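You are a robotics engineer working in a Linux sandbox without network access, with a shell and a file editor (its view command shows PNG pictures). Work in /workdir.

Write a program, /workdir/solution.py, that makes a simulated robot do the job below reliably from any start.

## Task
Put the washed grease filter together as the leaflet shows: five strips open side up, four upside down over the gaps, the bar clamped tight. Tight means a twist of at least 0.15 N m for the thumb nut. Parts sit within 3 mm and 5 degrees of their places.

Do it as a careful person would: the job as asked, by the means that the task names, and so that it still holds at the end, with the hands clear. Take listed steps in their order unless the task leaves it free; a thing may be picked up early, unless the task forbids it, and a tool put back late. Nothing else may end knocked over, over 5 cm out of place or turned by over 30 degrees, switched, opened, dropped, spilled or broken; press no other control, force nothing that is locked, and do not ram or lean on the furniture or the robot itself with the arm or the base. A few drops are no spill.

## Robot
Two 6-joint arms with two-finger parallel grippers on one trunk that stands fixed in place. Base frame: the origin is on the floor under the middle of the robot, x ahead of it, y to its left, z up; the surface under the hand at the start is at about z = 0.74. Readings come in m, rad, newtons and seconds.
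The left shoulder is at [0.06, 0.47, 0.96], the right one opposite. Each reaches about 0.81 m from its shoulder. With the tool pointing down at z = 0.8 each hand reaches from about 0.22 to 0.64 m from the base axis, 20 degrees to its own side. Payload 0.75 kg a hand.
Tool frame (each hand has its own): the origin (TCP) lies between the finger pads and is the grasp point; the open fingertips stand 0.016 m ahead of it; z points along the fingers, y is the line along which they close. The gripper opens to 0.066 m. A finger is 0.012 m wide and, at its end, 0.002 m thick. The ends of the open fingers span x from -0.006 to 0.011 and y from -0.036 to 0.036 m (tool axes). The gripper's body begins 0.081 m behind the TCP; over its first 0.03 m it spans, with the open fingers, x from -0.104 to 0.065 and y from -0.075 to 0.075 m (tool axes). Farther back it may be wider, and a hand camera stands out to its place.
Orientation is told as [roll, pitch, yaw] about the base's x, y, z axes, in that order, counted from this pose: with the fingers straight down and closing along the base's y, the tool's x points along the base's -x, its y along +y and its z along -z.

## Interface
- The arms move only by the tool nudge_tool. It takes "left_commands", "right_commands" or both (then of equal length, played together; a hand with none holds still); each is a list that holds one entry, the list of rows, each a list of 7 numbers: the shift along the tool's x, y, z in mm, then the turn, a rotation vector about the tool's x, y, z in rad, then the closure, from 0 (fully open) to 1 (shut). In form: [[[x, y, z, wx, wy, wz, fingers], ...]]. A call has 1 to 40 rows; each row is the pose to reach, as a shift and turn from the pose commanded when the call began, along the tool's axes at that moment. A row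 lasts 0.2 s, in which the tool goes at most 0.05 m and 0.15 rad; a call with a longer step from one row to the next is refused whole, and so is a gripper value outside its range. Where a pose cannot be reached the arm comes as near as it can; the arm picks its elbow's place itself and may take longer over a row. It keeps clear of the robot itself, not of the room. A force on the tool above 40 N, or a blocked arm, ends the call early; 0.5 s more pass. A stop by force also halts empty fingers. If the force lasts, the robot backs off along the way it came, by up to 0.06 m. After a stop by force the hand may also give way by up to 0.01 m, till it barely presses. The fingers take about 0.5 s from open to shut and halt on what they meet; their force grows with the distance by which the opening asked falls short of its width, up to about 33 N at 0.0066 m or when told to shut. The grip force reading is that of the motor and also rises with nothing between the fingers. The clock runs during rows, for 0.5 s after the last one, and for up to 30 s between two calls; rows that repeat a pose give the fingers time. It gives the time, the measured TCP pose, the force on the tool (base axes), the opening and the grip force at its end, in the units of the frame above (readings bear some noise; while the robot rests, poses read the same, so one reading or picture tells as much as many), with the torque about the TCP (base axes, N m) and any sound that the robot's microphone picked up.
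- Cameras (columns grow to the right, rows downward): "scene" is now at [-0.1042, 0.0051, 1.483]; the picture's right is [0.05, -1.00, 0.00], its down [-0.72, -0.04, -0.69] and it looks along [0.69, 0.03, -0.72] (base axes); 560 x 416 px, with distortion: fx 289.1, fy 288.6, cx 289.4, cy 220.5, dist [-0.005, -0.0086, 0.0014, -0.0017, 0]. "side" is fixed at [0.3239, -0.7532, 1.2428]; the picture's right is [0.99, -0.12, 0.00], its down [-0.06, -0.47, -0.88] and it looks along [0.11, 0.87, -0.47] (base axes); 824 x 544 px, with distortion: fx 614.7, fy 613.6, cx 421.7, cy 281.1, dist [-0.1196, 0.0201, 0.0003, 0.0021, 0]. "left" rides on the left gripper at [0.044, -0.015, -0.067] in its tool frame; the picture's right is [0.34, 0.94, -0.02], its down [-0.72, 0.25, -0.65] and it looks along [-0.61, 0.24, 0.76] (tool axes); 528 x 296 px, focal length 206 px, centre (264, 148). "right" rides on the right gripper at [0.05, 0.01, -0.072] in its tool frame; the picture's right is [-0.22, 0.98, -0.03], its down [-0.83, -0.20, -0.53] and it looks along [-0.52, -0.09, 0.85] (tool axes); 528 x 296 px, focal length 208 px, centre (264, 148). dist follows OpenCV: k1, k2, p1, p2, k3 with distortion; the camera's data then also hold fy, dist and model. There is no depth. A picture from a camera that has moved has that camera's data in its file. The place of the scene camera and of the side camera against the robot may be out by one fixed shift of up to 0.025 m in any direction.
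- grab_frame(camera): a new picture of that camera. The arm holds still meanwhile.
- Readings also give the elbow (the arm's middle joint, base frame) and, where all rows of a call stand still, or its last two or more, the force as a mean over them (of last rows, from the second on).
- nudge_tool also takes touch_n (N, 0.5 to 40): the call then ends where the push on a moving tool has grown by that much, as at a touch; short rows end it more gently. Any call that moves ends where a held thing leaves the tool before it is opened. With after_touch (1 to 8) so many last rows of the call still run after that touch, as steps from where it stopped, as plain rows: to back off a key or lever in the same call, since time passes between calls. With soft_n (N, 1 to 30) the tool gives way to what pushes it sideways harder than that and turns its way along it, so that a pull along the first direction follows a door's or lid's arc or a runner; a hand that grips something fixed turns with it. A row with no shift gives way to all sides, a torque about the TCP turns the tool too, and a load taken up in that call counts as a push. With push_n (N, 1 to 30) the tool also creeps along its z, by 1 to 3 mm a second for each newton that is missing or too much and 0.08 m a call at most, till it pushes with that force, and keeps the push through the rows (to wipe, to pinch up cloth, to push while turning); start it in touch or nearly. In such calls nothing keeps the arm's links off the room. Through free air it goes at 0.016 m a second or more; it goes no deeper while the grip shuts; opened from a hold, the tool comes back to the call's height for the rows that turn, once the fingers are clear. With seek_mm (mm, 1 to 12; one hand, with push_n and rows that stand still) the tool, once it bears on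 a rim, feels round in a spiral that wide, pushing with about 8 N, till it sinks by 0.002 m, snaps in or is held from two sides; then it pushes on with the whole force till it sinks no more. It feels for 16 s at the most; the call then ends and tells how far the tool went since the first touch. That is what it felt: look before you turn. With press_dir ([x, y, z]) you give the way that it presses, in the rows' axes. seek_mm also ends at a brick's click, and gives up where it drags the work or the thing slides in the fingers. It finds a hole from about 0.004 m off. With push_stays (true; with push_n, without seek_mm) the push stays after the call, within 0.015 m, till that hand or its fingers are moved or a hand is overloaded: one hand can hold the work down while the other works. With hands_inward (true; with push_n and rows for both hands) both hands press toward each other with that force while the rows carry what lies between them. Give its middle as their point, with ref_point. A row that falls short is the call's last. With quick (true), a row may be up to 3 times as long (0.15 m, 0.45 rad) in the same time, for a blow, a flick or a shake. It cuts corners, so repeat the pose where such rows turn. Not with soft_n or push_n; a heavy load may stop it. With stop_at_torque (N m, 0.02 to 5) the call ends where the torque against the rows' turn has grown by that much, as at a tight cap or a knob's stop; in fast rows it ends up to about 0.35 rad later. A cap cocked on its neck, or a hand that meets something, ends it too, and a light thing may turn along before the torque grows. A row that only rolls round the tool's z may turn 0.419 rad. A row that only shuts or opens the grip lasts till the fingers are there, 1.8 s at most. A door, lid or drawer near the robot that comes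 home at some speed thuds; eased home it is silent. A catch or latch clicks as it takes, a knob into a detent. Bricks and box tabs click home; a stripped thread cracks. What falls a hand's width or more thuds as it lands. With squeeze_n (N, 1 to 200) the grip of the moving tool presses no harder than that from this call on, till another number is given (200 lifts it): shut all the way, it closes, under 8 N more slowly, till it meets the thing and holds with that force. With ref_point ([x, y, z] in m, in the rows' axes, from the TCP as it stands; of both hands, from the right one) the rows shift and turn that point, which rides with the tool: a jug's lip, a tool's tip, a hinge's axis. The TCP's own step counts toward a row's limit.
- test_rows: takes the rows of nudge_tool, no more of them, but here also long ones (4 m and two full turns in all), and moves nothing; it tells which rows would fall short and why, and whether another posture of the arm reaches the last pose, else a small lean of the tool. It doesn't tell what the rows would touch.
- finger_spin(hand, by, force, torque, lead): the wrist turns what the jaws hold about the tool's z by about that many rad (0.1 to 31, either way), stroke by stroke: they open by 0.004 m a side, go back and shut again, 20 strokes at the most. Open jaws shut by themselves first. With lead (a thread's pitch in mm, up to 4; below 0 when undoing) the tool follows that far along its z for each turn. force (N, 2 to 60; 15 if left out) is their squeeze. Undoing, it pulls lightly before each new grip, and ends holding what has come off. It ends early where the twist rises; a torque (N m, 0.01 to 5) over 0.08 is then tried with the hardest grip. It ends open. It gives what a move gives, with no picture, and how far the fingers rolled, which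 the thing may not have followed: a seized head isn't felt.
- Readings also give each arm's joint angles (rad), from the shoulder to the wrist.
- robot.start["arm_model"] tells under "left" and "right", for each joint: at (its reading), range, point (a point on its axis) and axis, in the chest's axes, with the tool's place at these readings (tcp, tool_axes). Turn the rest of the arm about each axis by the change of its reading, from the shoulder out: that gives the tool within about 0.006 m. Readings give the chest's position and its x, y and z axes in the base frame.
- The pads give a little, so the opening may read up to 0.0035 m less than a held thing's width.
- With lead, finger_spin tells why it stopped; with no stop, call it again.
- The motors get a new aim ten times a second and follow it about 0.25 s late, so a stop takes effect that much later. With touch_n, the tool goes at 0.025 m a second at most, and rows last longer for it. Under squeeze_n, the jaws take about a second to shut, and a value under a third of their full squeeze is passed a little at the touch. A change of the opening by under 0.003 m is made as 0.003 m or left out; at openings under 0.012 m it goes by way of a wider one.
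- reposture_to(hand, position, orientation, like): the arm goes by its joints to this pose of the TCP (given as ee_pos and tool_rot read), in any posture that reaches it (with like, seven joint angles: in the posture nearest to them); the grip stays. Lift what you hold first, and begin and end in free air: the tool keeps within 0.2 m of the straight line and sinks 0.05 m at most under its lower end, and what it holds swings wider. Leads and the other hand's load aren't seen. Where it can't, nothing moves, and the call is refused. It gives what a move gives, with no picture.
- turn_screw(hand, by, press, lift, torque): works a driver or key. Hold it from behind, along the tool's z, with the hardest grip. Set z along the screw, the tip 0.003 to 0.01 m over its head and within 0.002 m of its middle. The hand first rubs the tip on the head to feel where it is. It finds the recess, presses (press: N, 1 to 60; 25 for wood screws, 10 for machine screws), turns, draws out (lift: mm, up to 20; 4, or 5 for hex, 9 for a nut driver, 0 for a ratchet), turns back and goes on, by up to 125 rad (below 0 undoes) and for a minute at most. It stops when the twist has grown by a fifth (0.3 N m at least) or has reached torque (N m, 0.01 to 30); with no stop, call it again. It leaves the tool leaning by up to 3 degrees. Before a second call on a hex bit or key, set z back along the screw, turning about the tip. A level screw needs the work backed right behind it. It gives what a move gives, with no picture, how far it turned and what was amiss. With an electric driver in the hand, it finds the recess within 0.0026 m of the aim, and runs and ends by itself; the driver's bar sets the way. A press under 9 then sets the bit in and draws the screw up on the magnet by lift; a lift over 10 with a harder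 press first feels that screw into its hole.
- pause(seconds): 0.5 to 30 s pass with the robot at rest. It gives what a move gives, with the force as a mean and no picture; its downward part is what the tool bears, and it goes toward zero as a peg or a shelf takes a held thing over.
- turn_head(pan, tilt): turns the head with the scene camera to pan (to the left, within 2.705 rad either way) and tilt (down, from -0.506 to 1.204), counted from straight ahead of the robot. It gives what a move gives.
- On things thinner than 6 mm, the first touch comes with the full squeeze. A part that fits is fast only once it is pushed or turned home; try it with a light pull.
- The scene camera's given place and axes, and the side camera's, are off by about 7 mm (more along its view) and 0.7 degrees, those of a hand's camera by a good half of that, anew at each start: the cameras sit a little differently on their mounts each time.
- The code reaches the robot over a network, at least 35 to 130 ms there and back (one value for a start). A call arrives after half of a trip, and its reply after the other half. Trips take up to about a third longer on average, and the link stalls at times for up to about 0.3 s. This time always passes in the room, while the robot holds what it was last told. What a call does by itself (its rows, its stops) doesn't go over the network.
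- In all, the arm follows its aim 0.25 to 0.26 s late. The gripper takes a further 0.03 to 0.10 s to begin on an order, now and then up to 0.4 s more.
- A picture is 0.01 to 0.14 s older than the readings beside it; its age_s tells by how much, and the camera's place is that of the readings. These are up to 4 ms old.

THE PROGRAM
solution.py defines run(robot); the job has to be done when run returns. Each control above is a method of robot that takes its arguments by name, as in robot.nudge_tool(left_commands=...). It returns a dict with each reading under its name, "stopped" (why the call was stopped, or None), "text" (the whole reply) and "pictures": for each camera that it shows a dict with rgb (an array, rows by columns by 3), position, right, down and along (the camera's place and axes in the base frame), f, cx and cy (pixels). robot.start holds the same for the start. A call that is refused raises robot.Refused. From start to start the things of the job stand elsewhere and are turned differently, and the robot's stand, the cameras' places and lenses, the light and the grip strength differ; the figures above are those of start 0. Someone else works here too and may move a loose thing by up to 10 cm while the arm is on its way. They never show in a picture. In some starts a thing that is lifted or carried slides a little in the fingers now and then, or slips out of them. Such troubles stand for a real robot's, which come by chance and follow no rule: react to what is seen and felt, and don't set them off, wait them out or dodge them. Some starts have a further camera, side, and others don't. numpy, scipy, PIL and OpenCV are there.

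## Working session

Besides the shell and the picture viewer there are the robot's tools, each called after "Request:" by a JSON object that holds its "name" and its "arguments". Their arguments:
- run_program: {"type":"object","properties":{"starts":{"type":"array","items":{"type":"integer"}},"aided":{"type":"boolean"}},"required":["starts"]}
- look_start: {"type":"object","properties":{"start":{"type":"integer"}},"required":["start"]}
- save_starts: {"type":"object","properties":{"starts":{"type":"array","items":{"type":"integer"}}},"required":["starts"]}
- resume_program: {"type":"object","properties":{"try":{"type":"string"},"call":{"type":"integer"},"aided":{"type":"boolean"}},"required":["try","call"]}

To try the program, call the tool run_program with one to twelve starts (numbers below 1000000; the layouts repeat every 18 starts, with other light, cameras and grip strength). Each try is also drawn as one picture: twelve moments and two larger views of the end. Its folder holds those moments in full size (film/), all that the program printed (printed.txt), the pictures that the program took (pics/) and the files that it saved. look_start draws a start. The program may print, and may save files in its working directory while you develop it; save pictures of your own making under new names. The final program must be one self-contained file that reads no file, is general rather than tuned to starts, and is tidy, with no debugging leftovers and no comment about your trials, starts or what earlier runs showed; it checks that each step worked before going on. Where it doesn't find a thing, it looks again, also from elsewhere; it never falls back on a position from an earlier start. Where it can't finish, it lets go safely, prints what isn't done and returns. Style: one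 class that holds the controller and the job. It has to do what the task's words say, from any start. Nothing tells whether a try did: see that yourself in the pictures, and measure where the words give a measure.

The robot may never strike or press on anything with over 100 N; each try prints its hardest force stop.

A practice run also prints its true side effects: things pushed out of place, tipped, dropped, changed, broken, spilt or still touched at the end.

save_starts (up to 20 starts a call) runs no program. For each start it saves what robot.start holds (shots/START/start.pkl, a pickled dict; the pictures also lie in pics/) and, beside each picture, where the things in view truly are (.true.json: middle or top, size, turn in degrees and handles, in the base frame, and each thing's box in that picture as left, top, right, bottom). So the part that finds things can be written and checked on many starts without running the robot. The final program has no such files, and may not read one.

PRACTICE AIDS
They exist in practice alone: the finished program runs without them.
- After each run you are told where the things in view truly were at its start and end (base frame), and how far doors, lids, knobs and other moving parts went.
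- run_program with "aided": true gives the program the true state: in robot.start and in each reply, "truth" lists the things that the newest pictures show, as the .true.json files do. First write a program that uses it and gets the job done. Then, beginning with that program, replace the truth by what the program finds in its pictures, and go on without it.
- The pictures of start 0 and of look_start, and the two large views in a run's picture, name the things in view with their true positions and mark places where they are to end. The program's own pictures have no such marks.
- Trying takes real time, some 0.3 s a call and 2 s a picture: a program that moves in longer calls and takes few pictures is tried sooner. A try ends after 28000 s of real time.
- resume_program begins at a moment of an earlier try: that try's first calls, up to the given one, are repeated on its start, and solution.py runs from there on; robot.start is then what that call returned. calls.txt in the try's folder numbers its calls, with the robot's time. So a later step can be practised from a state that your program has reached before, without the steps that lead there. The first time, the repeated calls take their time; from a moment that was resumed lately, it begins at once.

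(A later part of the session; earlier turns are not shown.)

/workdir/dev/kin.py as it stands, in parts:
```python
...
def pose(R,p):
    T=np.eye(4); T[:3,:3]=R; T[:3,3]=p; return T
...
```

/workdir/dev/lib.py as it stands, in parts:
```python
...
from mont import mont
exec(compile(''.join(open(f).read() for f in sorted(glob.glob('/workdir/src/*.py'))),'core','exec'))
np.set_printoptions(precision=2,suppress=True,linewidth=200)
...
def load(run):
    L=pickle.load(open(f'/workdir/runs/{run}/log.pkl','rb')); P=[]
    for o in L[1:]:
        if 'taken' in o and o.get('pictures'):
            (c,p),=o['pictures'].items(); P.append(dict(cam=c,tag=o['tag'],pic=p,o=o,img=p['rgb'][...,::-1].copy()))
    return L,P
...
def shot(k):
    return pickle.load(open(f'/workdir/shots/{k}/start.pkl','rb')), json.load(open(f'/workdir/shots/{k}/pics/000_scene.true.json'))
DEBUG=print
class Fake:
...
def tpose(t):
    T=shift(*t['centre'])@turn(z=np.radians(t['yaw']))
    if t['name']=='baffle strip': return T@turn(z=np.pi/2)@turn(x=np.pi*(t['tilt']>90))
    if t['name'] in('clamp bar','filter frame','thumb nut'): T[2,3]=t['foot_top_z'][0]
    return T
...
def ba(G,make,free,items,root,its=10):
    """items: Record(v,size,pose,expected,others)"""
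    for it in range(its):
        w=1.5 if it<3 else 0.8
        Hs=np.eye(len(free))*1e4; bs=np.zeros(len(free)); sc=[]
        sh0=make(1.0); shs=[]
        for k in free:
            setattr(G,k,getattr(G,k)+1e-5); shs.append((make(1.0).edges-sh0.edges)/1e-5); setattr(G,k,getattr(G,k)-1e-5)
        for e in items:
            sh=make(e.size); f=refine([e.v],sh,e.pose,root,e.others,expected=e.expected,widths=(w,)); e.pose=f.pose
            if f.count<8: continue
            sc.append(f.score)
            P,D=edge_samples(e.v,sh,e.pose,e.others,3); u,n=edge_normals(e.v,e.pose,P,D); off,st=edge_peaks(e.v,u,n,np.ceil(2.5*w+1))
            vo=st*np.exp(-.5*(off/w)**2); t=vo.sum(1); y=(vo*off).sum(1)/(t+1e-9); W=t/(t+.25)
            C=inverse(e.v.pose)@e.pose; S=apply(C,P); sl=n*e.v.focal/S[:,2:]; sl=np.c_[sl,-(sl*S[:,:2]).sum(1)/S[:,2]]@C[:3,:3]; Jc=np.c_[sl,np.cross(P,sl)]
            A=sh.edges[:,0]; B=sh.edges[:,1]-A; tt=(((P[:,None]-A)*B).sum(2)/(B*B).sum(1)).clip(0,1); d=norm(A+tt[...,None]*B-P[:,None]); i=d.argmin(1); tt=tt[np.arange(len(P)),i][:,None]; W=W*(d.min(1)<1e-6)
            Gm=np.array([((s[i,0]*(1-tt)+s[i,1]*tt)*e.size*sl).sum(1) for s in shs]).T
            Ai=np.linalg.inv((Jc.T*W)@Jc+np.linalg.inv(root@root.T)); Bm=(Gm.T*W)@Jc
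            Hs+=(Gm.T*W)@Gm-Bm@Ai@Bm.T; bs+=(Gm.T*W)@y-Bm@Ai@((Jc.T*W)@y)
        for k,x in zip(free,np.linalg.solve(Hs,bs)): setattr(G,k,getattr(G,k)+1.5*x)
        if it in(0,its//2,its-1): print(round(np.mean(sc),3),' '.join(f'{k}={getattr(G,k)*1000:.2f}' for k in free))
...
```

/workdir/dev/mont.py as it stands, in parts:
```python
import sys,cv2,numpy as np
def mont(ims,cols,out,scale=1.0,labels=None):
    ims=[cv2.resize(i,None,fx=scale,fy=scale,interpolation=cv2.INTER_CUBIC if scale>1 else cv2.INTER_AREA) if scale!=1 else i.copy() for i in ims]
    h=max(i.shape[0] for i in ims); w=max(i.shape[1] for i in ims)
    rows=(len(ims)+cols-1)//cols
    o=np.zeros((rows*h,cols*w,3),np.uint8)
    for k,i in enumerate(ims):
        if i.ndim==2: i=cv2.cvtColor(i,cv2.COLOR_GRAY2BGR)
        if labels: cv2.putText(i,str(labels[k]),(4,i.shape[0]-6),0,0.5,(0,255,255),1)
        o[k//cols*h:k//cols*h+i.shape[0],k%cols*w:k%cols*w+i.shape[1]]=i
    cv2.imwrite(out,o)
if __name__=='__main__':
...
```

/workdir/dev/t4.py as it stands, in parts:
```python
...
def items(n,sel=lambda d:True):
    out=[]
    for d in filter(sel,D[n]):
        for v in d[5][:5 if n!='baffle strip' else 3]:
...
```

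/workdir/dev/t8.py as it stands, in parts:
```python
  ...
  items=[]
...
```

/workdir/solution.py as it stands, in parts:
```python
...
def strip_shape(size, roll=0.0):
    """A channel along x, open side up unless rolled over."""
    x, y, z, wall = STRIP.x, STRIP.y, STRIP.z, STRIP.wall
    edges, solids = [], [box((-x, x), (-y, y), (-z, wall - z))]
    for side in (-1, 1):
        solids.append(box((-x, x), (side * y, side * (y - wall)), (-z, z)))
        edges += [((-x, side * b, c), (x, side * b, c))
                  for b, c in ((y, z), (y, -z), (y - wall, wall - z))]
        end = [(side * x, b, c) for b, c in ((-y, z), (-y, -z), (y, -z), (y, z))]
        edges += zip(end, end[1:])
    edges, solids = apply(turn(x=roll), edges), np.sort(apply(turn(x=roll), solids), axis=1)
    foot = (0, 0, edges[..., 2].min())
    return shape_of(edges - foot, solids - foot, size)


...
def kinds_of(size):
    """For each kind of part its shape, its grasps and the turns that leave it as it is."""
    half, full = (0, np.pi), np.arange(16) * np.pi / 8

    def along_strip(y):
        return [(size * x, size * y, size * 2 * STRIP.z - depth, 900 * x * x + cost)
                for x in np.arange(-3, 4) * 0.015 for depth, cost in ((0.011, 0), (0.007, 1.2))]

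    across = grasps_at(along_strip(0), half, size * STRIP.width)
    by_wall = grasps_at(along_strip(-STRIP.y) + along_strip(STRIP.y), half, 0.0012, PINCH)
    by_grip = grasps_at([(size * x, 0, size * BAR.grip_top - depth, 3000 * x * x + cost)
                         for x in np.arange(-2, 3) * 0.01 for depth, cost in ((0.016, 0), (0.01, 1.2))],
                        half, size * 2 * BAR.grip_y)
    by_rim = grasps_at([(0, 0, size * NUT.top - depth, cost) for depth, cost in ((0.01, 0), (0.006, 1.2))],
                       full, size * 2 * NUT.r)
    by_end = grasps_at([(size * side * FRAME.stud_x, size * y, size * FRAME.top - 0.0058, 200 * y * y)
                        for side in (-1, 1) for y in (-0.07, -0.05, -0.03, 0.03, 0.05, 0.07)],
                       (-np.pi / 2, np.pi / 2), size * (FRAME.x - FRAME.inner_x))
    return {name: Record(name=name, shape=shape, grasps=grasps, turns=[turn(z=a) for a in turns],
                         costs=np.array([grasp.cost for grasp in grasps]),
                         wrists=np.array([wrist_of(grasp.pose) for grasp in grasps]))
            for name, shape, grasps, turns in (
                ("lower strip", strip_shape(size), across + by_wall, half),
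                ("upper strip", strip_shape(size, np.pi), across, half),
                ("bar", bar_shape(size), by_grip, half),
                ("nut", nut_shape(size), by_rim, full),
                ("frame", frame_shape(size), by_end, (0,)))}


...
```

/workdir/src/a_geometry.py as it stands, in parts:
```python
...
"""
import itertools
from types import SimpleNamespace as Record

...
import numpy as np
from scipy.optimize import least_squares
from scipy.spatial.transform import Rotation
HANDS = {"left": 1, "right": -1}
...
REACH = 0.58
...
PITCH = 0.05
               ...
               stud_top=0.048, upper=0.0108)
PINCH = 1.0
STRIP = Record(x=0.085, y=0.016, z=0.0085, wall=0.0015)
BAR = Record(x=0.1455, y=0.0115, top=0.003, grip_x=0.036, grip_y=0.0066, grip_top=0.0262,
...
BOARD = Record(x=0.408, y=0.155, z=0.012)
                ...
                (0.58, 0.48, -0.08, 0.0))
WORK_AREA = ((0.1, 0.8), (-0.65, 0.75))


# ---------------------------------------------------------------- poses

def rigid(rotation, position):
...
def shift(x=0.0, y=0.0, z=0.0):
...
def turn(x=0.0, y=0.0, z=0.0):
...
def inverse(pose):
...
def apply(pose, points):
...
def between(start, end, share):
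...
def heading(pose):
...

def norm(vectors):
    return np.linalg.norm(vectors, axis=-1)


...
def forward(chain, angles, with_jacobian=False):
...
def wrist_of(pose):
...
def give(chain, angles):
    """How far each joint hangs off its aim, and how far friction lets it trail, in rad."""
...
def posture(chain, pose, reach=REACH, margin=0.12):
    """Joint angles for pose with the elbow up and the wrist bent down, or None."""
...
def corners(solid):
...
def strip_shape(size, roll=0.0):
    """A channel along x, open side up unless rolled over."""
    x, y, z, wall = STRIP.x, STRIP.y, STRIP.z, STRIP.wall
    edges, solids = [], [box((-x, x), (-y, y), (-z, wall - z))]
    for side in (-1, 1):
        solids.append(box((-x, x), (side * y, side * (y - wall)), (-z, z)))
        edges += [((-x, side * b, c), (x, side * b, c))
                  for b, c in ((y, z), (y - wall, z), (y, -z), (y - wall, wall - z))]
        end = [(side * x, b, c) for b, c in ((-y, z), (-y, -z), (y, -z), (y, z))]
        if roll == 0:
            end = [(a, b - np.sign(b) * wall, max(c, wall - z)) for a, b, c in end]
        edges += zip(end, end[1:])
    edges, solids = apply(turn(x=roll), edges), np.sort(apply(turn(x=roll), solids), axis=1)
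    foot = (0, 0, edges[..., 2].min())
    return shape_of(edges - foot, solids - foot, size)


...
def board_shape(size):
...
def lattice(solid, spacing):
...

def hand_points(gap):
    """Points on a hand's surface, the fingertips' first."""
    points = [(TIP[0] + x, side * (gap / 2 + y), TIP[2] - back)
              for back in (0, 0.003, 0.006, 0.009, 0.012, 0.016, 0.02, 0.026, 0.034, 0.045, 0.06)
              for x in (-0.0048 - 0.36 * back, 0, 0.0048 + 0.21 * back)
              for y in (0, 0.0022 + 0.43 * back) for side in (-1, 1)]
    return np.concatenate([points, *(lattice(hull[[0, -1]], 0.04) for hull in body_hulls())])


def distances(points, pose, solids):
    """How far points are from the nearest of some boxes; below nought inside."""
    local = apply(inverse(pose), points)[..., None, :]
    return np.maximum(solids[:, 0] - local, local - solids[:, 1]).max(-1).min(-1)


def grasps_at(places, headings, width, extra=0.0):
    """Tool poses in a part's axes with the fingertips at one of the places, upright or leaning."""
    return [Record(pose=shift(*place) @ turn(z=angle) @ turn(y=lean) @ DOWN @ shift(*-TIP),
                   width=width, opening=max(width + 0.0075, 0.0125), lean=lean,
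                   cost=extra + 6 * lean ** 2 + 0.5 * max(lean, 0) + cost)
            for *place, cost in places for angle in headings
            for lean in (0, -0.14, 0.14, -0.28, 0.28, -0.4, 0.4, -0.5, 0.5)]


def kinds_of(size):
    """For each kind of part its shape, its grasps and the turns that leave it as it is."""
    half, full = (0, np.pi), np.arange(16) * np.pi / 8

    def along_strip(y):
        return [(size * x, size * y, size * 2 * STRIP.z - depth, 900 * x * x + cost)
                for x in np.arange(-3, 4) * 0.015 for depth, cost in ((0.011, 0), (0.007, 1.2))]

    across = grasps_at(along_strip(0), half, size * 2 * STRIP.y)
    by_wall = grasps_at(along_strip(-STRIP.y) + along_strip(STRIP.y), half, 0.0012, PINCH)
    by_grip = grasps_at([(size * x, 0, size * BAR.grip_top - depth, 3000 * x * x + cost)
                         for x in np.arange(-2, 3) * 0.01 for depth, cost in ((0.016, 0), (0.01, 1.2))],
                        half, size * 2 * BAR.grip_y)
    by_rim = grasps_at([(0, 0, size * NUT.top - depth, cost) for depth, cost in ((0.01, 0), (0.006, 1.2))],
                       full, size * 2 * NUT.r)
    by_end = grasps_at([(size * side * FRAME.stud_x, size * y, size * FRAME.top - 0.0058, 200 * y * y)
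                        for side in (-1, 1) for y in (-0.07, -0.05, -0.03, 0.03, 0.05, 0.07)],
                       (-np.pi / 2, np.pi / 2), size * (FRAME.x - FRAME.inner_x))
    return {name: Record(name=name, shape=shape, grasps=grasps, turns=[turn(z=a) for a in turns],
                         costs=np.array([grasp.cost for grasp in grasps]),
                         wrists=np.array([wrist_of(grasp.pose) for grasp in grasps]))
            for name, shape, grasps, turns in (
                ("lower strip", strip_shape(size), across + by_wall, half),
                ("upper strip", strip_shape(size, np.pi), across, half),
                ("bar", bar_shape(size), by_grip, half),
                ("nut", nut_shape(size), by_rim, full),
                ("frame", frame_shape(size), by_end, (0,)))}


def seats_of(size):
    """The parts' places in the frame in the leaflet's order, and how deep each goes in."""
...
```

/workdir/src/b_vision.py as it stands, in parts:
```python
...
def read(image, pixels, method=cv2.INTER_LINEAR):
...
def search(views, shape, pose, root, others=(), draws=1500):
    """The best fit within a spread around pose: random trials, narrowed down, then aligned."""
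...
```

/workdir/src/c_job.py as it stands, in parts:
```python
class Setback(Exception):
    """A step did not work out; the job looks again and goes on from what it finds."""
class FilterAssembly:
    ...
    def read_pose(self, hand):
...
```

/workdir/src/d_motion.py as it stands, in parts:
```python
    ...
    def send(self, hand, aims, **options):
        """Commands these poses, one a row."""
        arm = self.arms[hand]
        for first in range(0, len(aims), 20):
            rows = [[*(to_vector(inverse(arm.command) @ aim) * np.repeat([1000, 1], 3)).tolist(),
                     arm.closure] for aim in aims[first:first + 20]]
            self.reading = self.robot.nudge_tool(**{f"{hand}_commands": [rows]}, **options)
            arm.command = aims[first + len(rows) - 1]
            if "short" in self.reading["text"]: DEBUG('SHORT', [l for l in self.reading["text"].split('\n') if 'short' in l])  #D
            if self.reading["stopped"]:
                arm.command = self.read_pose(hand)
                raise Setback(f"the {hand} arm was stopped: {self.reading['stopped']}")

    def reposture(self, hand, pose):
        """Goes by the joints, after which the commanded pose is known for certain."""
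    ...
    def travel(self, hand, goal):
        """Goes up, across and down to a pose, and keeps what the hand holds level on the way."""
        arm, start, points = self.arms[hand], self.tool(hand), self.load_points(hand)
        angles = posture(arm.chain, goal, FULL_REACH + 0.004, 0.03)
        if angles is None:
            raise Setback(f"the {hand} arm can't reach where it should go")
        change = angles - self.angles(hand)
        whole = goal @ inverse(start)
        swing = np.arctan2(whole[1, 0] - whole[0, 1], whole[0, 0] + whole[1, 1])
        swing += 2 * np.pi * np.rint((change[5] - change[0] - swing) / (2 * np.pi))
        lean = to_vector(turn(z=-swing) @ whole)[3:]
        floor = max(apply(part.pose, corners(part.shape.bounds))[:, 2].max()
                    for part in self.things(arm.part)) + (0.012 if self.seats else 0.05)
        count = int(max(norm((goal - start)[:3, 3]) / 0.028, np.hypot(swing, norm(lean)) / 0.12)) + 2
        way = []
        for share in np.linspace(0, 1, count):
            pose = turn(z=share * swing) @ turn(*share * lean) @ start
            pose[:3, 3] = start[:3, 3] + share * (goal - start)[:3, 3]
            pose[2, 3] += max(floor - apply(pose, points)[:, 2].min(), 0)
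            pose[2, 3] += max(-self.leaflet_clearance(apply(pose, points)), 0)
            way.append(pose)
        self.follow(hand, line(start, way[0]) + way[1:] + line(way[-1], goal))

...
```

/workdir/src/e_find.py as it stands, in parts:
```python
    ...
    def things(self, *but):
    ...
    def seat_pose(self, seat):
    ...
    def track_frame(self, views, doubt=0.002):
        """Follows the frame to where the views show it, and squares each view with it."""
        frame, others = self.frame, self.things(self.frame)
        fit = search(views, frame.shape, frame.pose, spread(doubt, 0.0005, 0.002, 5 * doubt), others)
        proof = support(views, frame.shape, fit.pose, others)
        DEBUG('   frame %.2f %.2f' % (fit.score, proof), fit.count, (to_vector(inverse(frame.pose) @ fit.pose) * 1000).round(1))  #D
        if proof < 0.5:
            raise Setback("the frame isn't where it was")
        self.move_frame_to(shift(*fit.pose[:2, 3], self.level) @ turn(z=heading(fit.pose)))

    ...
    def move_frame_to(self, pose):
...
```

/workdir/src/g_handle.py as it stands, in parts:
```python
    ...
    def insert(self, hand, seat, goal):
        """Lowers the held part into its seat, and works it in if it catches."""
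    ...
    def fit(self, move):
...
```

```bash
cd /workdir && export OMP_NUM_THREADS=1 && sed -i 's/P,D=edge_samples(e.v,sh,e.pose,e.others,3);/P,D,_=edge_samples(e.v,sh,e.pose,e.others,3);/' dev/lib.py && python3 dev/t8.py
```

```text
010_start2 0.81 0.83 [  0.04   0.1   -1.5  -12.09 -10.86  -0.14]
010_start2 0.73 0.75 [  0.12  -1.22  -2.49 -22.82  -7.72  -0.34]
010_start2 0.78 0.78 [-0.05  0.85 -1.24 26.13 -6.04 -1.57]
010_start2 0.78 0.78 [-0.04 -0.19 -0.24 -6.72 -0.3   0.05]
010_start2 0.78 0.78 [ -0.     0.33  -1.09  -1.78 -10.51  -1.65]
0.7463840119285269 [0.745, 0.793] 0.9887658291012226 0.9917920656634747
0.798 x=85.36 y=15.60 z=7.84 wall=0.38
0.75 x=85.51 y=15.75 z=7.74 wall=-0.05
0.758 x=85.49 y=16.01 z=8.04 wall=-0.03
010_start0 0.83 0.83 [ 0.12  0.17 -0.79  8.09  1.31  0.54]
010_start0 0.84 0.84 [ 0.05 -0.04 -0.7   5.15  1.15 -1.2 ]
010_start0 0.83 0.84 [  0.08  -0.4    0.24 -34.96   5.6   -2.79]
010_start0 0.81 0.85 [-0.03  0.39 -1.17 -2.85 -6.78 -3.36]
0.7515063213174972 [0.752, 0.795] 0.8981194261585463 0.899452804377565
0.809 x=85.42 y=15.42 z=7.92 wall=0.18
0.762 x=85.49 y=15.45 z=7.72 wall=0.03
0.788 x=85.50 y=15.69 z=7.63 wall=0.05
010_start2 0.56 0.55 [ 0.29  0.29 -0.83 17.21 -2.89 -1.51]
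010_start2 0.62 0.64 [ 0.67 -0.76 -1.44 -3.54  1.67 -2.25]
010_start2 0.62 0.63 [ 0.48 -0.22 -1.58 -5.78  1.91  4.47]
010_start2 0.60 0.62 [  0.18  -0.79  -1.34 -45.42   0.64  -1.03]
0.7463840119285269 [0.745, 0.793] 0.9887658291012226 0.9917920656634747
0.742 x=85.29 y=15.10 z=8.17 wall=-0.42
0.707 x=85.33 y=15.42 z=8.21 wall=0.16
0.712 x=85.31 y=15.38 z=8.13 wall=0.09
010_start0 0.73 0.72 [ 0.12  0.52 -2.09 16.21 -7.9   0.24]
010_start0 0.66 0.65 [ -0.5    0.53  -2.9  -18.66  12.42   2.68]
010_start0 0.67 0.69 [ -0.43   1.06  -2.53 -10.36   1.59   0.86]
010_start0 0.68 0.70 [-0.34  1.46 -2.25 -0.83  0.51  5.62]
0.7515063213174972 [0.752, 0.795] 0.8981194261585463 0.899452804377565
0.758 x=84.98 y=14.96 z=8.11 wall=0.40
0.737 x=85.11 y=15.38 z=8.05 wall=0.57
0.741 x=85.12 y=15.32 z=8.03 wall=0.56
```

```bash
cd /workdir && export OMP_NUM_THREADS=1 && cat > dev/ed.py <<'E'
import glob
def sub(old,new,count=1):
    hits=[f for f in glob.glob('/workdir/src/*.py') if old in open(f).read()]
    assert len(hits)==1,(hits,old[:60])
    s=open(hits[0]).read(); assert count==0 or s.count(old)==count,(s.count(old),old[:60])
    open(hits[0],'w').write(s.replace(old,new))
def redef(name,new):
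    """replace a whole def (function or method) by new text"""
    import re
    for f in glob.glob('/workdir/src/*.py'):
        s=open(f).read(); m=re.search(r'^( *)def %s\('%name,s,re.M)
        if m:
            lines=s[m.start():].split('\n'); n=1; last=1
            while n<len(lines) and (not lines[n].strip() or len(lines[n])-len(lines[n].lstrip())>len(m.group(1))):
                n+=1
                if lines[n-1].strip(): last=n
            rest='\n'.join(lines[last:])
            new=new.strip('\n')
            open(f,'w').write(s[:m.start()]+(new+'\n'+rest if new else rest.lstrip('\n'))); return
    raise KeyError(name)
E
python3 - <<'E'
import sys; sys.path.insert(0,'dev')
from ed import *
sub("((y, z), (y - wall, z), (y, -z), (y - wall, wall - z))","((y, z), (y, -z), (y - wall, wall - z))")
sub('''        if roll == 0:
            end = [(a, b - np.sign(b) * wall, max(c, wall - z)) for a, b, c in end]
''','')
sub("STRIP = Record(x=0.085, y=0.016, z=0.0085, wall=0.0015)","STRIP = Record(x=0.0852, y=0.0154, z=0.0082, wall=0.0009, width=0.0319)")
sub("size * 2 * STRIP.y","size * STRIP.width")
sub("PINCH = 1.0\n","")
sub("WORK_AREA = ((0.1, 0.8), (-0.65, 0.75))\n","""WORK_AREA = ((0.1, 0.8), (-0.65, 0.75))

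# What the planner counts for things, in units of about one awkward grasp.
COST = Record(pinch=1.0, easy=2.2, relay=2.5, slide=2.5, out_of_reach=7.0)
""")
sub("change[5] - change[0] - swing","HANDS[hand] * (change[5] - change[0]) - swing")
sub('''cost=extra + 6 * lean ** 2 + 0.5 * max(lean, 0) + cost)''','''cost=extra + cost + 7 * lean ** 2)''')
sub("(0, -0.14, 0.14, -0.28, 0.28, -0.4, 0.4, -0.5, 0.5)","(0, -0.16, 0.16, -0.32, 0.32, -0.48, 0.48, -0.68, 0.68)")
sub('''                         wrists=np.array([wrist_of(grasp.pose) for grasp in grasps]))''','''                         wrists=np.array([wrist_of(grasp.pose) for grasp in grasps]),
                         hands=np.array([apply(g.pose, hand_points(g.opening)) for g in grasps]))''')
sub("def hand_points(gap):","@functools.cache\ndef hand_points(gap):")
sub("import itertools\n","import functools\nimport itertools\n")
sub("import least_squares","import least_squares, linear_sum_assignment")
redef('distances','''
def distances(points, pose, solids):
    """How far points are from the nearest of some boxes; below nought inside."""
    local = np.moveaxis(apply(inverse(pose), points), -1, 0)
    return np.min([np.max([np.abs(x - (a + b) / 2) - (b - a) / 2 for x, a, b in zip(local, *solid)], 0)
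                   for solid in solids], axis=0)


def placed(poses, points):
    """The points as each of many poses places them."""
    poses = np.asarray(poses)
    return points @ poses[..., :3, :3].swapaxes(-1, -2) + poses[..., None, :3, 3]


def footprint(shape, spacing=0.016):
    return lattice(shape.bounds * (1, 1, 0), spacing)[::2]


def ground_gap(points, thing):
    """The least distance, seen from above, of each row of points from a thing."""
    column = thing.shape.bounds + [[0, 0, -1], [0, 0, 1]]
    return distances(points, level_at(thing.pose, 0.75), [column]).min(-1)
''')
sub('''def norm(vectors):''','''def level_at(pose, height):
    return shift(*pose[:2, 3], height) @ turn(z=heading(pose))


def norm(vectors):''')
sub("self.move_frame_to(shift(*fit.pose[:2, 3], self.level) @ turn(z=heading(fit.pose)))","self.move_frame_to(level_at(fit.pose, self.level))")
sub('''        if proof < 0.5:
            raise Setback("the frame isn't''','''        if proof < 0.42:
            raise Setback("the frame isn't''')
sub('''            if "short" in self.reading["text"]: DEBUG('SHORT', [l for l in self.reading["text"].split('\\n') if 'short' in l])  #D
            if self.reading["stopped"]:
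                arm.command = self.read_pose(hand)
                raise Setback(f"the {hand} arm was stopped: {self.reading['stopped']}")
''','''            trouble = self.reading["stopped"] or next(
                (why for name, why in self.reading.items() if "out of reach" in name), None)
            if trouble:
                self.guess_command(hand)
                raise Setback(f"the {hand} arm stopped short: {trouble}")

    def guess_command(self, hand):
        """Estimates the commanded pose after a call that has changed it by itself."""
        arm, angles = self.arms[hand], self.angles(hand)
        arm.command = forward(arm.chain, angles - give(arm.chain, angles)[0])
''')
E
cat > src/f_plan.py <<'E'

    # ------------------------------------------------------------ planning

    def reaches(self, kind, poses):
        """Which grasps of a part are within the arms' length, by hand, pose and grasp."""
        wrists = placed(poses, kind.wrists)
        return np.array([norm(wrists - arm.chain.points[1]) < REACH for arm in self.arms.values()])

    def crowding(self, part, pose, grasps=slice(None)):
        """For each grasp a cost for how near other things are to the hand; infinite if too near."""
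        points = apply(pose, part.kind.hands[grasps])
        room = np.minimum(distances(points, self.board.pose, self.board.shape.solids),
                          points[..., 2] - self.level + BOARD.z) + 0.001
        for thing in self.loose() if part is self.frame else self.things(part):
            if ground_gap(pose[None, :3, 3], thing) < 0.2:
                solids = thing.shape.solids if len(thing.shape.solids) else [thing.shape.bounds]
                room = np.minimum(room, distances(points, thing.pose, solids))
        tips, rest = room[..., :12].min(-1), room.min(-1)
        cost = 800 * (0.002 - tips).clip(min=0) + 400 * (0.001 - rest).clip(min=0)
        return np.where((tips > -0.002) & (rest > -0.006) & (self.leaflet_clearance(points) > 0),
                        cost, np.inf)

    def pick_costs(self, part):
        """The cost of taking a part from where it lies, by hand and grasp."""
        return np.where(self.reaches(part.kind, part.pose),
                        part.kind.costs + self.crowding(part, part.pose), np.inf)

    def place_costs(self, kind, goals, seat=None):
        """Nought where a grasp will do at a goal, else infinite, by hand, goal, turn and grasp."""
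        fine = self.reaches(kind, np.asarray(goals)[..., None, :, :] @ np.array(kind.turns))
        if seat and seat.name == "nut":
            fine &= np.array([grasp.lean == 0 for grasp in kind.grasps])
        if seat and seat.name == "lower strip" and abs(seat.pose[0, 3]) > 1.5 * PITCH * self.size:
            inward = np.array([grasp.pose[1, 3] for grasp in kind.grasps]) * np.sign(seat.pose[0, 3])
            fine &= np.array([inward, -inward]) > 0.01
        return np.where(fine, np.float32(0), np.float32(np.inf))

    def plan_move(self, part, goal, seat=None):
        """The easiest way for one hand to bring a part to goal, or None."""
        costs = part.picks[:, None] + self.place_costs(part.kind, goal, seat)
        best, limit = None, np.inf
        for index in np.argsort(costs, axis=None, kind="stable"):
            side, turning, k = np.unravel_index(index, costs.shape)
            cost, hand, grasp = costs.flat[index], list(HANDS)[side], part.kind.grasps[k]
            if cost >= limit:
                break
            end = goal @ part.kind.turns[turning]
            ends = [self.posture(hand, pose @ grasp.pose) for pose in (part.pose, end)]
            if ends[0] is not None and ends[1] is not None:
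                cost += 0.08 * abs(ends[0][5] - ends[1][5]) + 0.02 * abs(ends[1][5])
                cost += 0 if seat else self.crowding(part, end, k)
                if cost < limit:
                    best = Record(part=part, hand=hand, grasp=grasp, goal=end, seat=seat, cost=cost)
                    limit = cost
        return best

    def plan_first(self, part, goals, costs):
        """A move to the cheapest of these goals that turns out to be possible, or None."""
        for index in np.argsort(costs)[:min(30, np.isfinite(costs).sum())]:
            move = self.plan_move(part, goals[index])
            if move:
                move.cost = costs[index]
                return move
        return None

    def free_spots(self, kind, things):
        """Poses on the board in which a part would lie clear of these things, and a cost for each."""
        places = apply(self.board.pose, lattice(
            self.board.shape.bounds * (1, 1, 0) + [[0.03, 0.03, 0], [-0.03, -0.03, 0]], 0.02)[::2])
        turns = [turn(z=a) for a in np.arange(1 if kind.name == "nut" else 8) * np.pi / 8]
        spots = np.array([rigid(self.frame.pose[:3, :3], (*place[:2], self.level)) @ turning
                          for place in places for turning in turns])
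        points = placed(spots, footprint(kind.shape))
        overhang = distances(points, self.board.pose, self.board.shape.solids).max(-1)
        room = np.min([ground_gap(points, thing) for thing in things] + [np.ones(len(spots))], axis=0)
        fine = (room > 0.012) & (overhang < 0.2 * kind.shape.bounds[1, 0])
        return spots[fine], (30 * (0.035 - room).clip(min=0) + 30 * overhang)[fine]

    def plan_relay(self, part, seats):
        """A move that lays a part down where it is easy to take on to one of the seats."""
        kind = part.kind
        spots, costs = self.free_spots(kind, self.things(part))
        onward = np.min([self.place_costs(kind, self.seat_pose(seat), seat) for seat in seats], (0, 2))
        costs += np.where(self.reaches(kind, spots), (onward + kind.costs)[:, None], np.inf).min((0, 2))
        costs += 0.6 * (self.place_costs(kind, spots).min(2) + part.picks[:, None]).min((0, 2))
        return self.plan_first(part, spots, COST.relay + costs + norm((spots - part.pose)[:, :3, 3]))

    def plan_clearing(self, part, avoid=()):
        """A move that lays a part down nearby, away from some more places."""
        spots, costs = self.free_spots(part.kind, self.things(part) + list(avoid))
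        costs += (self.place_costs(part.kind, spots).min(2) + part.picks[:, None]).min((0, 2))
        costs += np.where(self.reaches(part.kind, spots), part.kind.costs, np.inf).min((0, 2))
        return self.plan_first(part, spots, costs + 4 * norm((spots - part.pose)[:, :3, 3]))

    def work_left(self, frames):
        """For each of these poses of the frame, about what filling its open seats would cost."""
        total = np.zeros(len(frames))
        for stage, seats in enumerate(self.stages()):
            kind, parts = self.kinds[seats[0].name], self.loose(seats[0].name)
            if not parts:
                continue
            spots, _ = self.free_spots(kind, self.loose())
            shared = np.where(self.reaches(kind, spots), kind.costs, np.inf).min(2).max(0) < COST.easy
            points = placed(spots[shared], footprint(kind.shape, 0.05))
            relay = [COST.relay if (ground_gap(points, Record(pose=pose, shape=self.frame.shape))
                                    > 0.02).any() else np.inf for pose in frames]
            pairs = np.zeros((len(frames), len(seats), len(parts)))
            for row, seat in enumerate(seats):
                place = self.place_costs(kind, frames @ seat.pose, seat).min(2)
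                for column, part in enumerate(parts):
                    pairs[:, row, column] = np.minimum((place + part.picks[:, None]).min((0, 2)),
                                                       (place + kind.costs).min((0, 2)) + relay)
            if stage == 0:
                total += pairs.min((1, 2)).clip(max=40)
            for k, costs in enumerate(pairs.clip(max=COST.out_of_reach)):
                total[k] += (0.4 if stage else 1) * costs[linear_sum_assignment(costs)].sum()
        return total

    def plan_slide(self, needed):
        """A move that slides the frame to where the work is easier, or clears its way there."""
        frame, loose = self.frame, self.loose()
        steps = np.array(list(itertools.product(np.arange(-14, 15) * 0.02, np.arange(-4, 5) * 0.02)))
        steps = steps[np.abs(steps[:, 1]) <= 0.02 + 0.5 * np.abs(steps[:, 0])]
        frames = np.array([frame.pose @ shift(*step) for step in steps])
        work = self.work_left(frames)
        staying = np.inf if needed else work[norm(steps).argmin()]
        overhang = distances(placed(frames, corners(frame.shape.bounds)[::2]), self.board.pose,
                             self.board.shape.solids).max(-1)
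        costs = work + COST.slide + norm(steps * (6, 15))
        costs += (self.place_costs(frame.kind, frames).min(2) + frame.picks[:, None]).min((0, 2))
        costs[(overhang > max(0.01, overhang[norm(steps).argmin()])) | (norm(steps) < 0.03)] = np.inf
        sweeps = [[Record(pose=between(frame.pose, pose, share), shape=frame.shape)
                   for share in (0.3, 0.65, 1)] for pose in frames]
        prints = [apply(part.pose, footprint(part.shape)) for part in loose]
        blockers = [[part for part, points in zip(loose, prints) if any(
            ground_gap(points, swept) < min(0.01, ground_gap(points, frame) - 0.003) for swept in sweep)]
            for sweep in sweeps]
        costs += [(COST.relay + 1) * len(parts) for parts in blockers]
        for k in np.argsort(costs)[:min(10, (costs < staying).sum())]:
            move = (self.plan_clearing(blockers[k][0], sweeps[k]) if blockers[k]
                    else self.plan_move(frame, frames[k]))
            if move:
                return move
        return None

    def stages(self):
        """The open seats, kind by kind in the leaflet's order."""
        open_seats = [seat for seat in self.seats if seat.part is None]
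        return [list(seats) for _, seats in itertools.groupby(open_seats, lambda seat: seat.name)]

    def plan_next(self):
        """The next move: a part into its seat if that is easy, else what makes it easier."""
        seats = self.stages()[0]
        parts = self.loose(seats[0].name)
        if not parts:
            raise Setback(f"no loose {seats[0].name} is to be seen")
        for part in parts:
            part.picks = self.pick_costs(part)
        moves = [self.plan_move(part, self.seat_pose(seat), seat) for part in parts for seat in seats]
        easy = [move for move in moves if move and move.cost < COST.easy]
        if easy:
            return min(easy, key=lambda move: move.cost + 6 * norm((move.part.pose - self.frame.pose)[:3, 3]))
        for thing in [self.frame] + self.loose():
            thing.picks = self.pick_costs(thing)
        moves = list(filter(None, moves + [self.plan_relay(part, seats) for part in parts]))
        move = self.plan_slide(needed=not moves) or min(moves, key=lambda m: m.cost, default=None)
        if move is None:
            raise Setback(f"neither hand can bring a {seats[0].name} to its place")
        return move
E
python3 - <<'E'
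import sys; sys.path.insert(0,'dev')
from ed import *
redef('leaflet_clearance','''
    def leaflet_clearance(self, points):
        """The least height of points over the leaflet, which leans back from behind the board."""
        if self.board is None:
            return 1.0
        along, across, height = np.moveaxis(apply(inverse(self.board.pose), points), -1, 0)
        behind = across * np.sign(self.board.pose[0, 1]) - self.board.shape.bounds[1, 1]
        return np.min(height + 0.03 - 1.2 * behind, axis=-1, initial=1.0,
                      where=(behind > 0) & (np.abs(along) < 0.27))
''')
E
cat > dev/t9.py <<'E'
from lib import *
import sys
def synth(k):
    S,tr=shot(k); T={}
    for c in ('scene','side','left','right'):
        f=f'/workdir/shots/{k}/pics/000_{c}.true.json'
        if os.path.exists(f):
            for t in json.load(open(f))['things']: T[t['name'],tuple(t['centre'])]=t
    T=list(T.values()); J=FilterAssembly(Fake([S]))
    f=[t for t in T if t['name']=='filter frame'][0]; J.size=f['size'][0]/.2924; J.level=f['foot_top_z'][0]
    J.kinds,J.seats=kinds_of(J.size),seats_of(J.size)
    def mk(n,p): return Record(kind=J.kinds[n],shape=J.kinds[n].shape,pose=level_at(p,J.level))
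    J.frame=mk('frame',tpose(f)@turn(z=np.pi))
    for t in T:
        n={'baffle strip':'upper strip' if t['tilt']>90 else 'lower strip','clamp bar':'bar','thumb nut':'nut'}.get(t['name'])
        if n: J.parts.append(mk(n,tpose(t)))
        if 'board' in t['name']: J.board=Record(pose=level_at(tpose(t),J.level),shape=board_shape(t['size'][0]/.816))
    return J
if __name__=='__main__':
  for k in map(int,sys.argv[1:]):
    J=synth(k); out=[]; t0=time.time(); f0=J.frame.pose[:2,3]
    try:
        while J.stages() and len(out)<30:
            m=J.plan_next(); n=m.part.kind.name[0]; h=m.hand[0].upper()
            if m.part is J.frame: out.append('SLIDE%s%s'%(h,np.int32((inverse(J.frame.pose)@m.goal)[:2,3]*100.1))); J.move_frame_to(m.goal)
            else:
                m.part.pose=m.goal
                if m.seat: m.seat.part=m.part
                out.append('%s%s%.1f'%(n,h,m.cost) if m.seat else '(%s%s%.1f)'%(n,h,m.cost))
    except Setback as e: out.append('!!!'+str(e))
    print(k,f0,'%.0fs'%(time.time()-t0),' '.join(out),flush=True)
E
(python3 dev/t9.py 0 1 2 3 4 5 6 7 8 > v/o1.txt 2>&1 & python3 dev/t9.py 9 10 11 12 13 14 15 16 17 > v/o2.txt 2>&1; wait); cat v/o1.txt v/o2.txt
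```

```text
Traceback (most recent call last):
  File "/workdir/dev/t9.py", line 21, in <module>
    J=synth(k); out=[]; t0=time.time(); f0=J.frame.pose[:2,3]
  File "/workdir/dev/t9.py", line 11, in synth
    J.kinds,J.seats=kinds_of(J.size),seats_of(J.size)
                    ~~~~~~~~^^^^^^^^
  File "core", line 373, in kinds_of
NameError: name 'PINCH' is not defined. Did you mean: 'PITCH'?
Traceback (most recent call last):
  File "/workdir/dev/t9.py", line 21, in <module>
    J=synth(k); out=[]; t0=time.time(); f0=J.frame.pose[:2,3]
  File "/workdir/dev/t9.py", line 11, in synth
    J.kinds,J.seats=kinds_of(J.size),seats_of(J.size)
                    ~~~~~~~~^^^^^^^^
  File "core", line 373, in kinds_of
NameError: name 'PINCH' is not defined. Did you mean: 'PITCH'?
```

```bash
cd /workdir && export OMP_NUM_THREADS=1 && sed -i 's/0.0012, PINCH/0.0012, COST.pinch/' src/a_geometry.py; (timeout 560 python3 dev/t9.py 0 1 2 3 4 5 6 7 8 > v/o1.txt 2>&1 & timeout 560 python3 dev/t9.py 9 10 11 12 13 14 15 16 17 > v/o2.txt 2>&1; wait); cat v/o1.txt v/o2.txt
```

```text
0 [0.46 0.05] 7s lL0.0 lL0.1 lL1.0 lL1.1 (lL4.2) lR1.3 uR0.2 uR1.0 SLIDER[-12   2] uR0.0 uR0.2 bL2.1 nR0.0 nL0.0
1 [ 0.5  -0.01] 13s lL0.8 lL1.3 lL2.0 SLIDEL[14  2] lL0.2 lL1.2 (uR1.1) (uR0.7) SLIDEL[-20   2] uR0.0 uR0.1 uR0.2 (uR2.2) SLIDER[-12   0] uR0.1 bR0.0 nR0.0 SLIDER[10  2] nL0.0
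2 [0.47 0.09] 7s lL0.0 lL0.0 lL0.3 lL1.1 lL2.1 uR1.6 (uR4.9) SLIDEL[-10   0] uR0.4 uR1.7 (uR3.5) uL0.5 bR0.8 nR0.0 nL0.0
3 [0.53 0.02] 10s lL0.7 lL1.2 lL1.7 (lL0.7) SLIDEL[18  2] lL0.1 lL1.1 (uR3.7) uL0.5 (bL1.6) SLIDEL[-22   4] uR0.0 uR0.2 uR1.9 bL1.2 nL0.0 nR0.0
4 [0.45 0.12] 7s lL0.0 lL0.0 lL0.1 lL1.1 lL1.4 (uR1.5) uL1.0 SLIDEL[-6  2] uR0.2 uR1.0 SLIDER[-12   0] uR0.2 bR1.1 nR0.0 nL0.0
5 [ 0.5  -0.04] 8s lL1.5 lL1.8 SLIDEL[10  2] lL0.2 lL0.8 lL3.0 uR0.9 SLIDER[-16  -2] uR0.0 uR0.2 uR0.7 bR0.0 nR0.0 SLIDER[6 2] nL0.0
6 [0.52 0.06] 8s lL0.2 lL0.4 lL1.0 lL1.1 SLIDEL[8 4] lL1.1 SLIDEL[-10   2] uR0.2 SLIDEL[-4  0] uR0.2 SLIDEL[-6  0] uR0.2 uR1.9 bR0.2 nR0.0 nL0.0
7 [0.44 0.14] 10s lL0.0 lL0.1 lL0.9 lL1.0 lL1.1 (uR1.4) uR3.5 SLIDEL[-12   4] uR0.2 uR0.8 SLIDER[-8  0] uR0.3 bR0.6 nR0.0 nL0.0
8 [0.46 0.01] 7s lL0.0 lL0.7 lL1.0 SLIDEL[14  2] lL0.1 lL1.1 SLIDEL[-14   2] uR0.0 uR0.2 uR0.8 SLIDER[-10   0] uR0.2 bR0.0 nR0.0 nL0.0
9 [0.5  0.06] 9s lL0.1 lL0.2 lL0.4 lL1.0 lL1.8 SLIDEL[12  2] (uR3.1) uL0.4 (uR3.0) uL0.8 SLIDEL[-18   0] uR0.1 uR2.5 bL0.8 nR0.0 nL0.0
10 [0.43 0.2 ] 7s lL0.0 lL0.1 lL0.8 lL1.1 lL1.1 uL1.1 (uR3.1) uL0.0 (uR3.0) uL0.4 (uR3.0) uL0.4 bL0.0 nL0.0 (nR2.7) nL0.1
11 [0.47 0.07] 7s lL0.0 lL0.0 lL0.4 lL1.0 lL1.8 uR1.0 (uR3.6) uL1.3 (uR3.6) uL1.6 (uR4.7) uL1.6 bL0.0 nL0.0 SLIDEL[10  2] nL0.0
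12 [0.48 0.01] 8s lL0.2 lL0.8 lL1.0 SLIDEL[14  2] lL0.0 lL1.1 (uR1.5) SLIDEL[-18   0] uR0.0 uR0.0 uR0.5 SLIDER[-4  0] uR0.9 bR0.0 nR0.0 nL0.0
13 [ 0.52 -0.01] 8s lL0.8 lL1.4 lL1.9 (lL5.9) lR0.5 SLIDEL[22  0] lL1.3 (uR3.9) uL1.0 SLIDEL[-28   0] uR0.0 uR0.0 uR0.8 bR0.2 nR0.0 SLIDER[8 2] nL0.1
14 [0.45 0.07] 6s lL0.0 lL0.1 lL0.2 lL1.3 lL2.1 uR0.4 (uR2.0) uL1.1 SLIDER[-12   2] uR0.1 uR0.1 bR0.6 nR0.0 nL0.0
15 [0.46 0.1 ] 7s lL0.0 lL0.0 lL1.0 lL1.1 lL1.5 uR1.7 (uR1.4) uL0.3 SLIDER[-10   4] uR0.0 uR0.8 bL0.2 nR0.0 nL0.0
16 [0.49 0.03] 8s lL0.0 lL0.8 lL1.0 SLIDEL[16  2] lL0.0 lL1.1 (uR1.2) SLIDEL[-22   0] uR0.0 uR0.2 uR0.8 (uR4.3) uR1.9 bR0.8 nR0.0 nL0.0
17 [0.52 0.06] 7s lL0.2 lL0.4 lL1.0 lL1.2 SLIDEL[8 0] lL1.3 (uR4.1) uL0.1 (uR1.1) SLIDEL[-20   0] uR0.1 uR0.1 uR0.8 bR0.8 nR0.0 SLIDER[4 2] nL0.1
```

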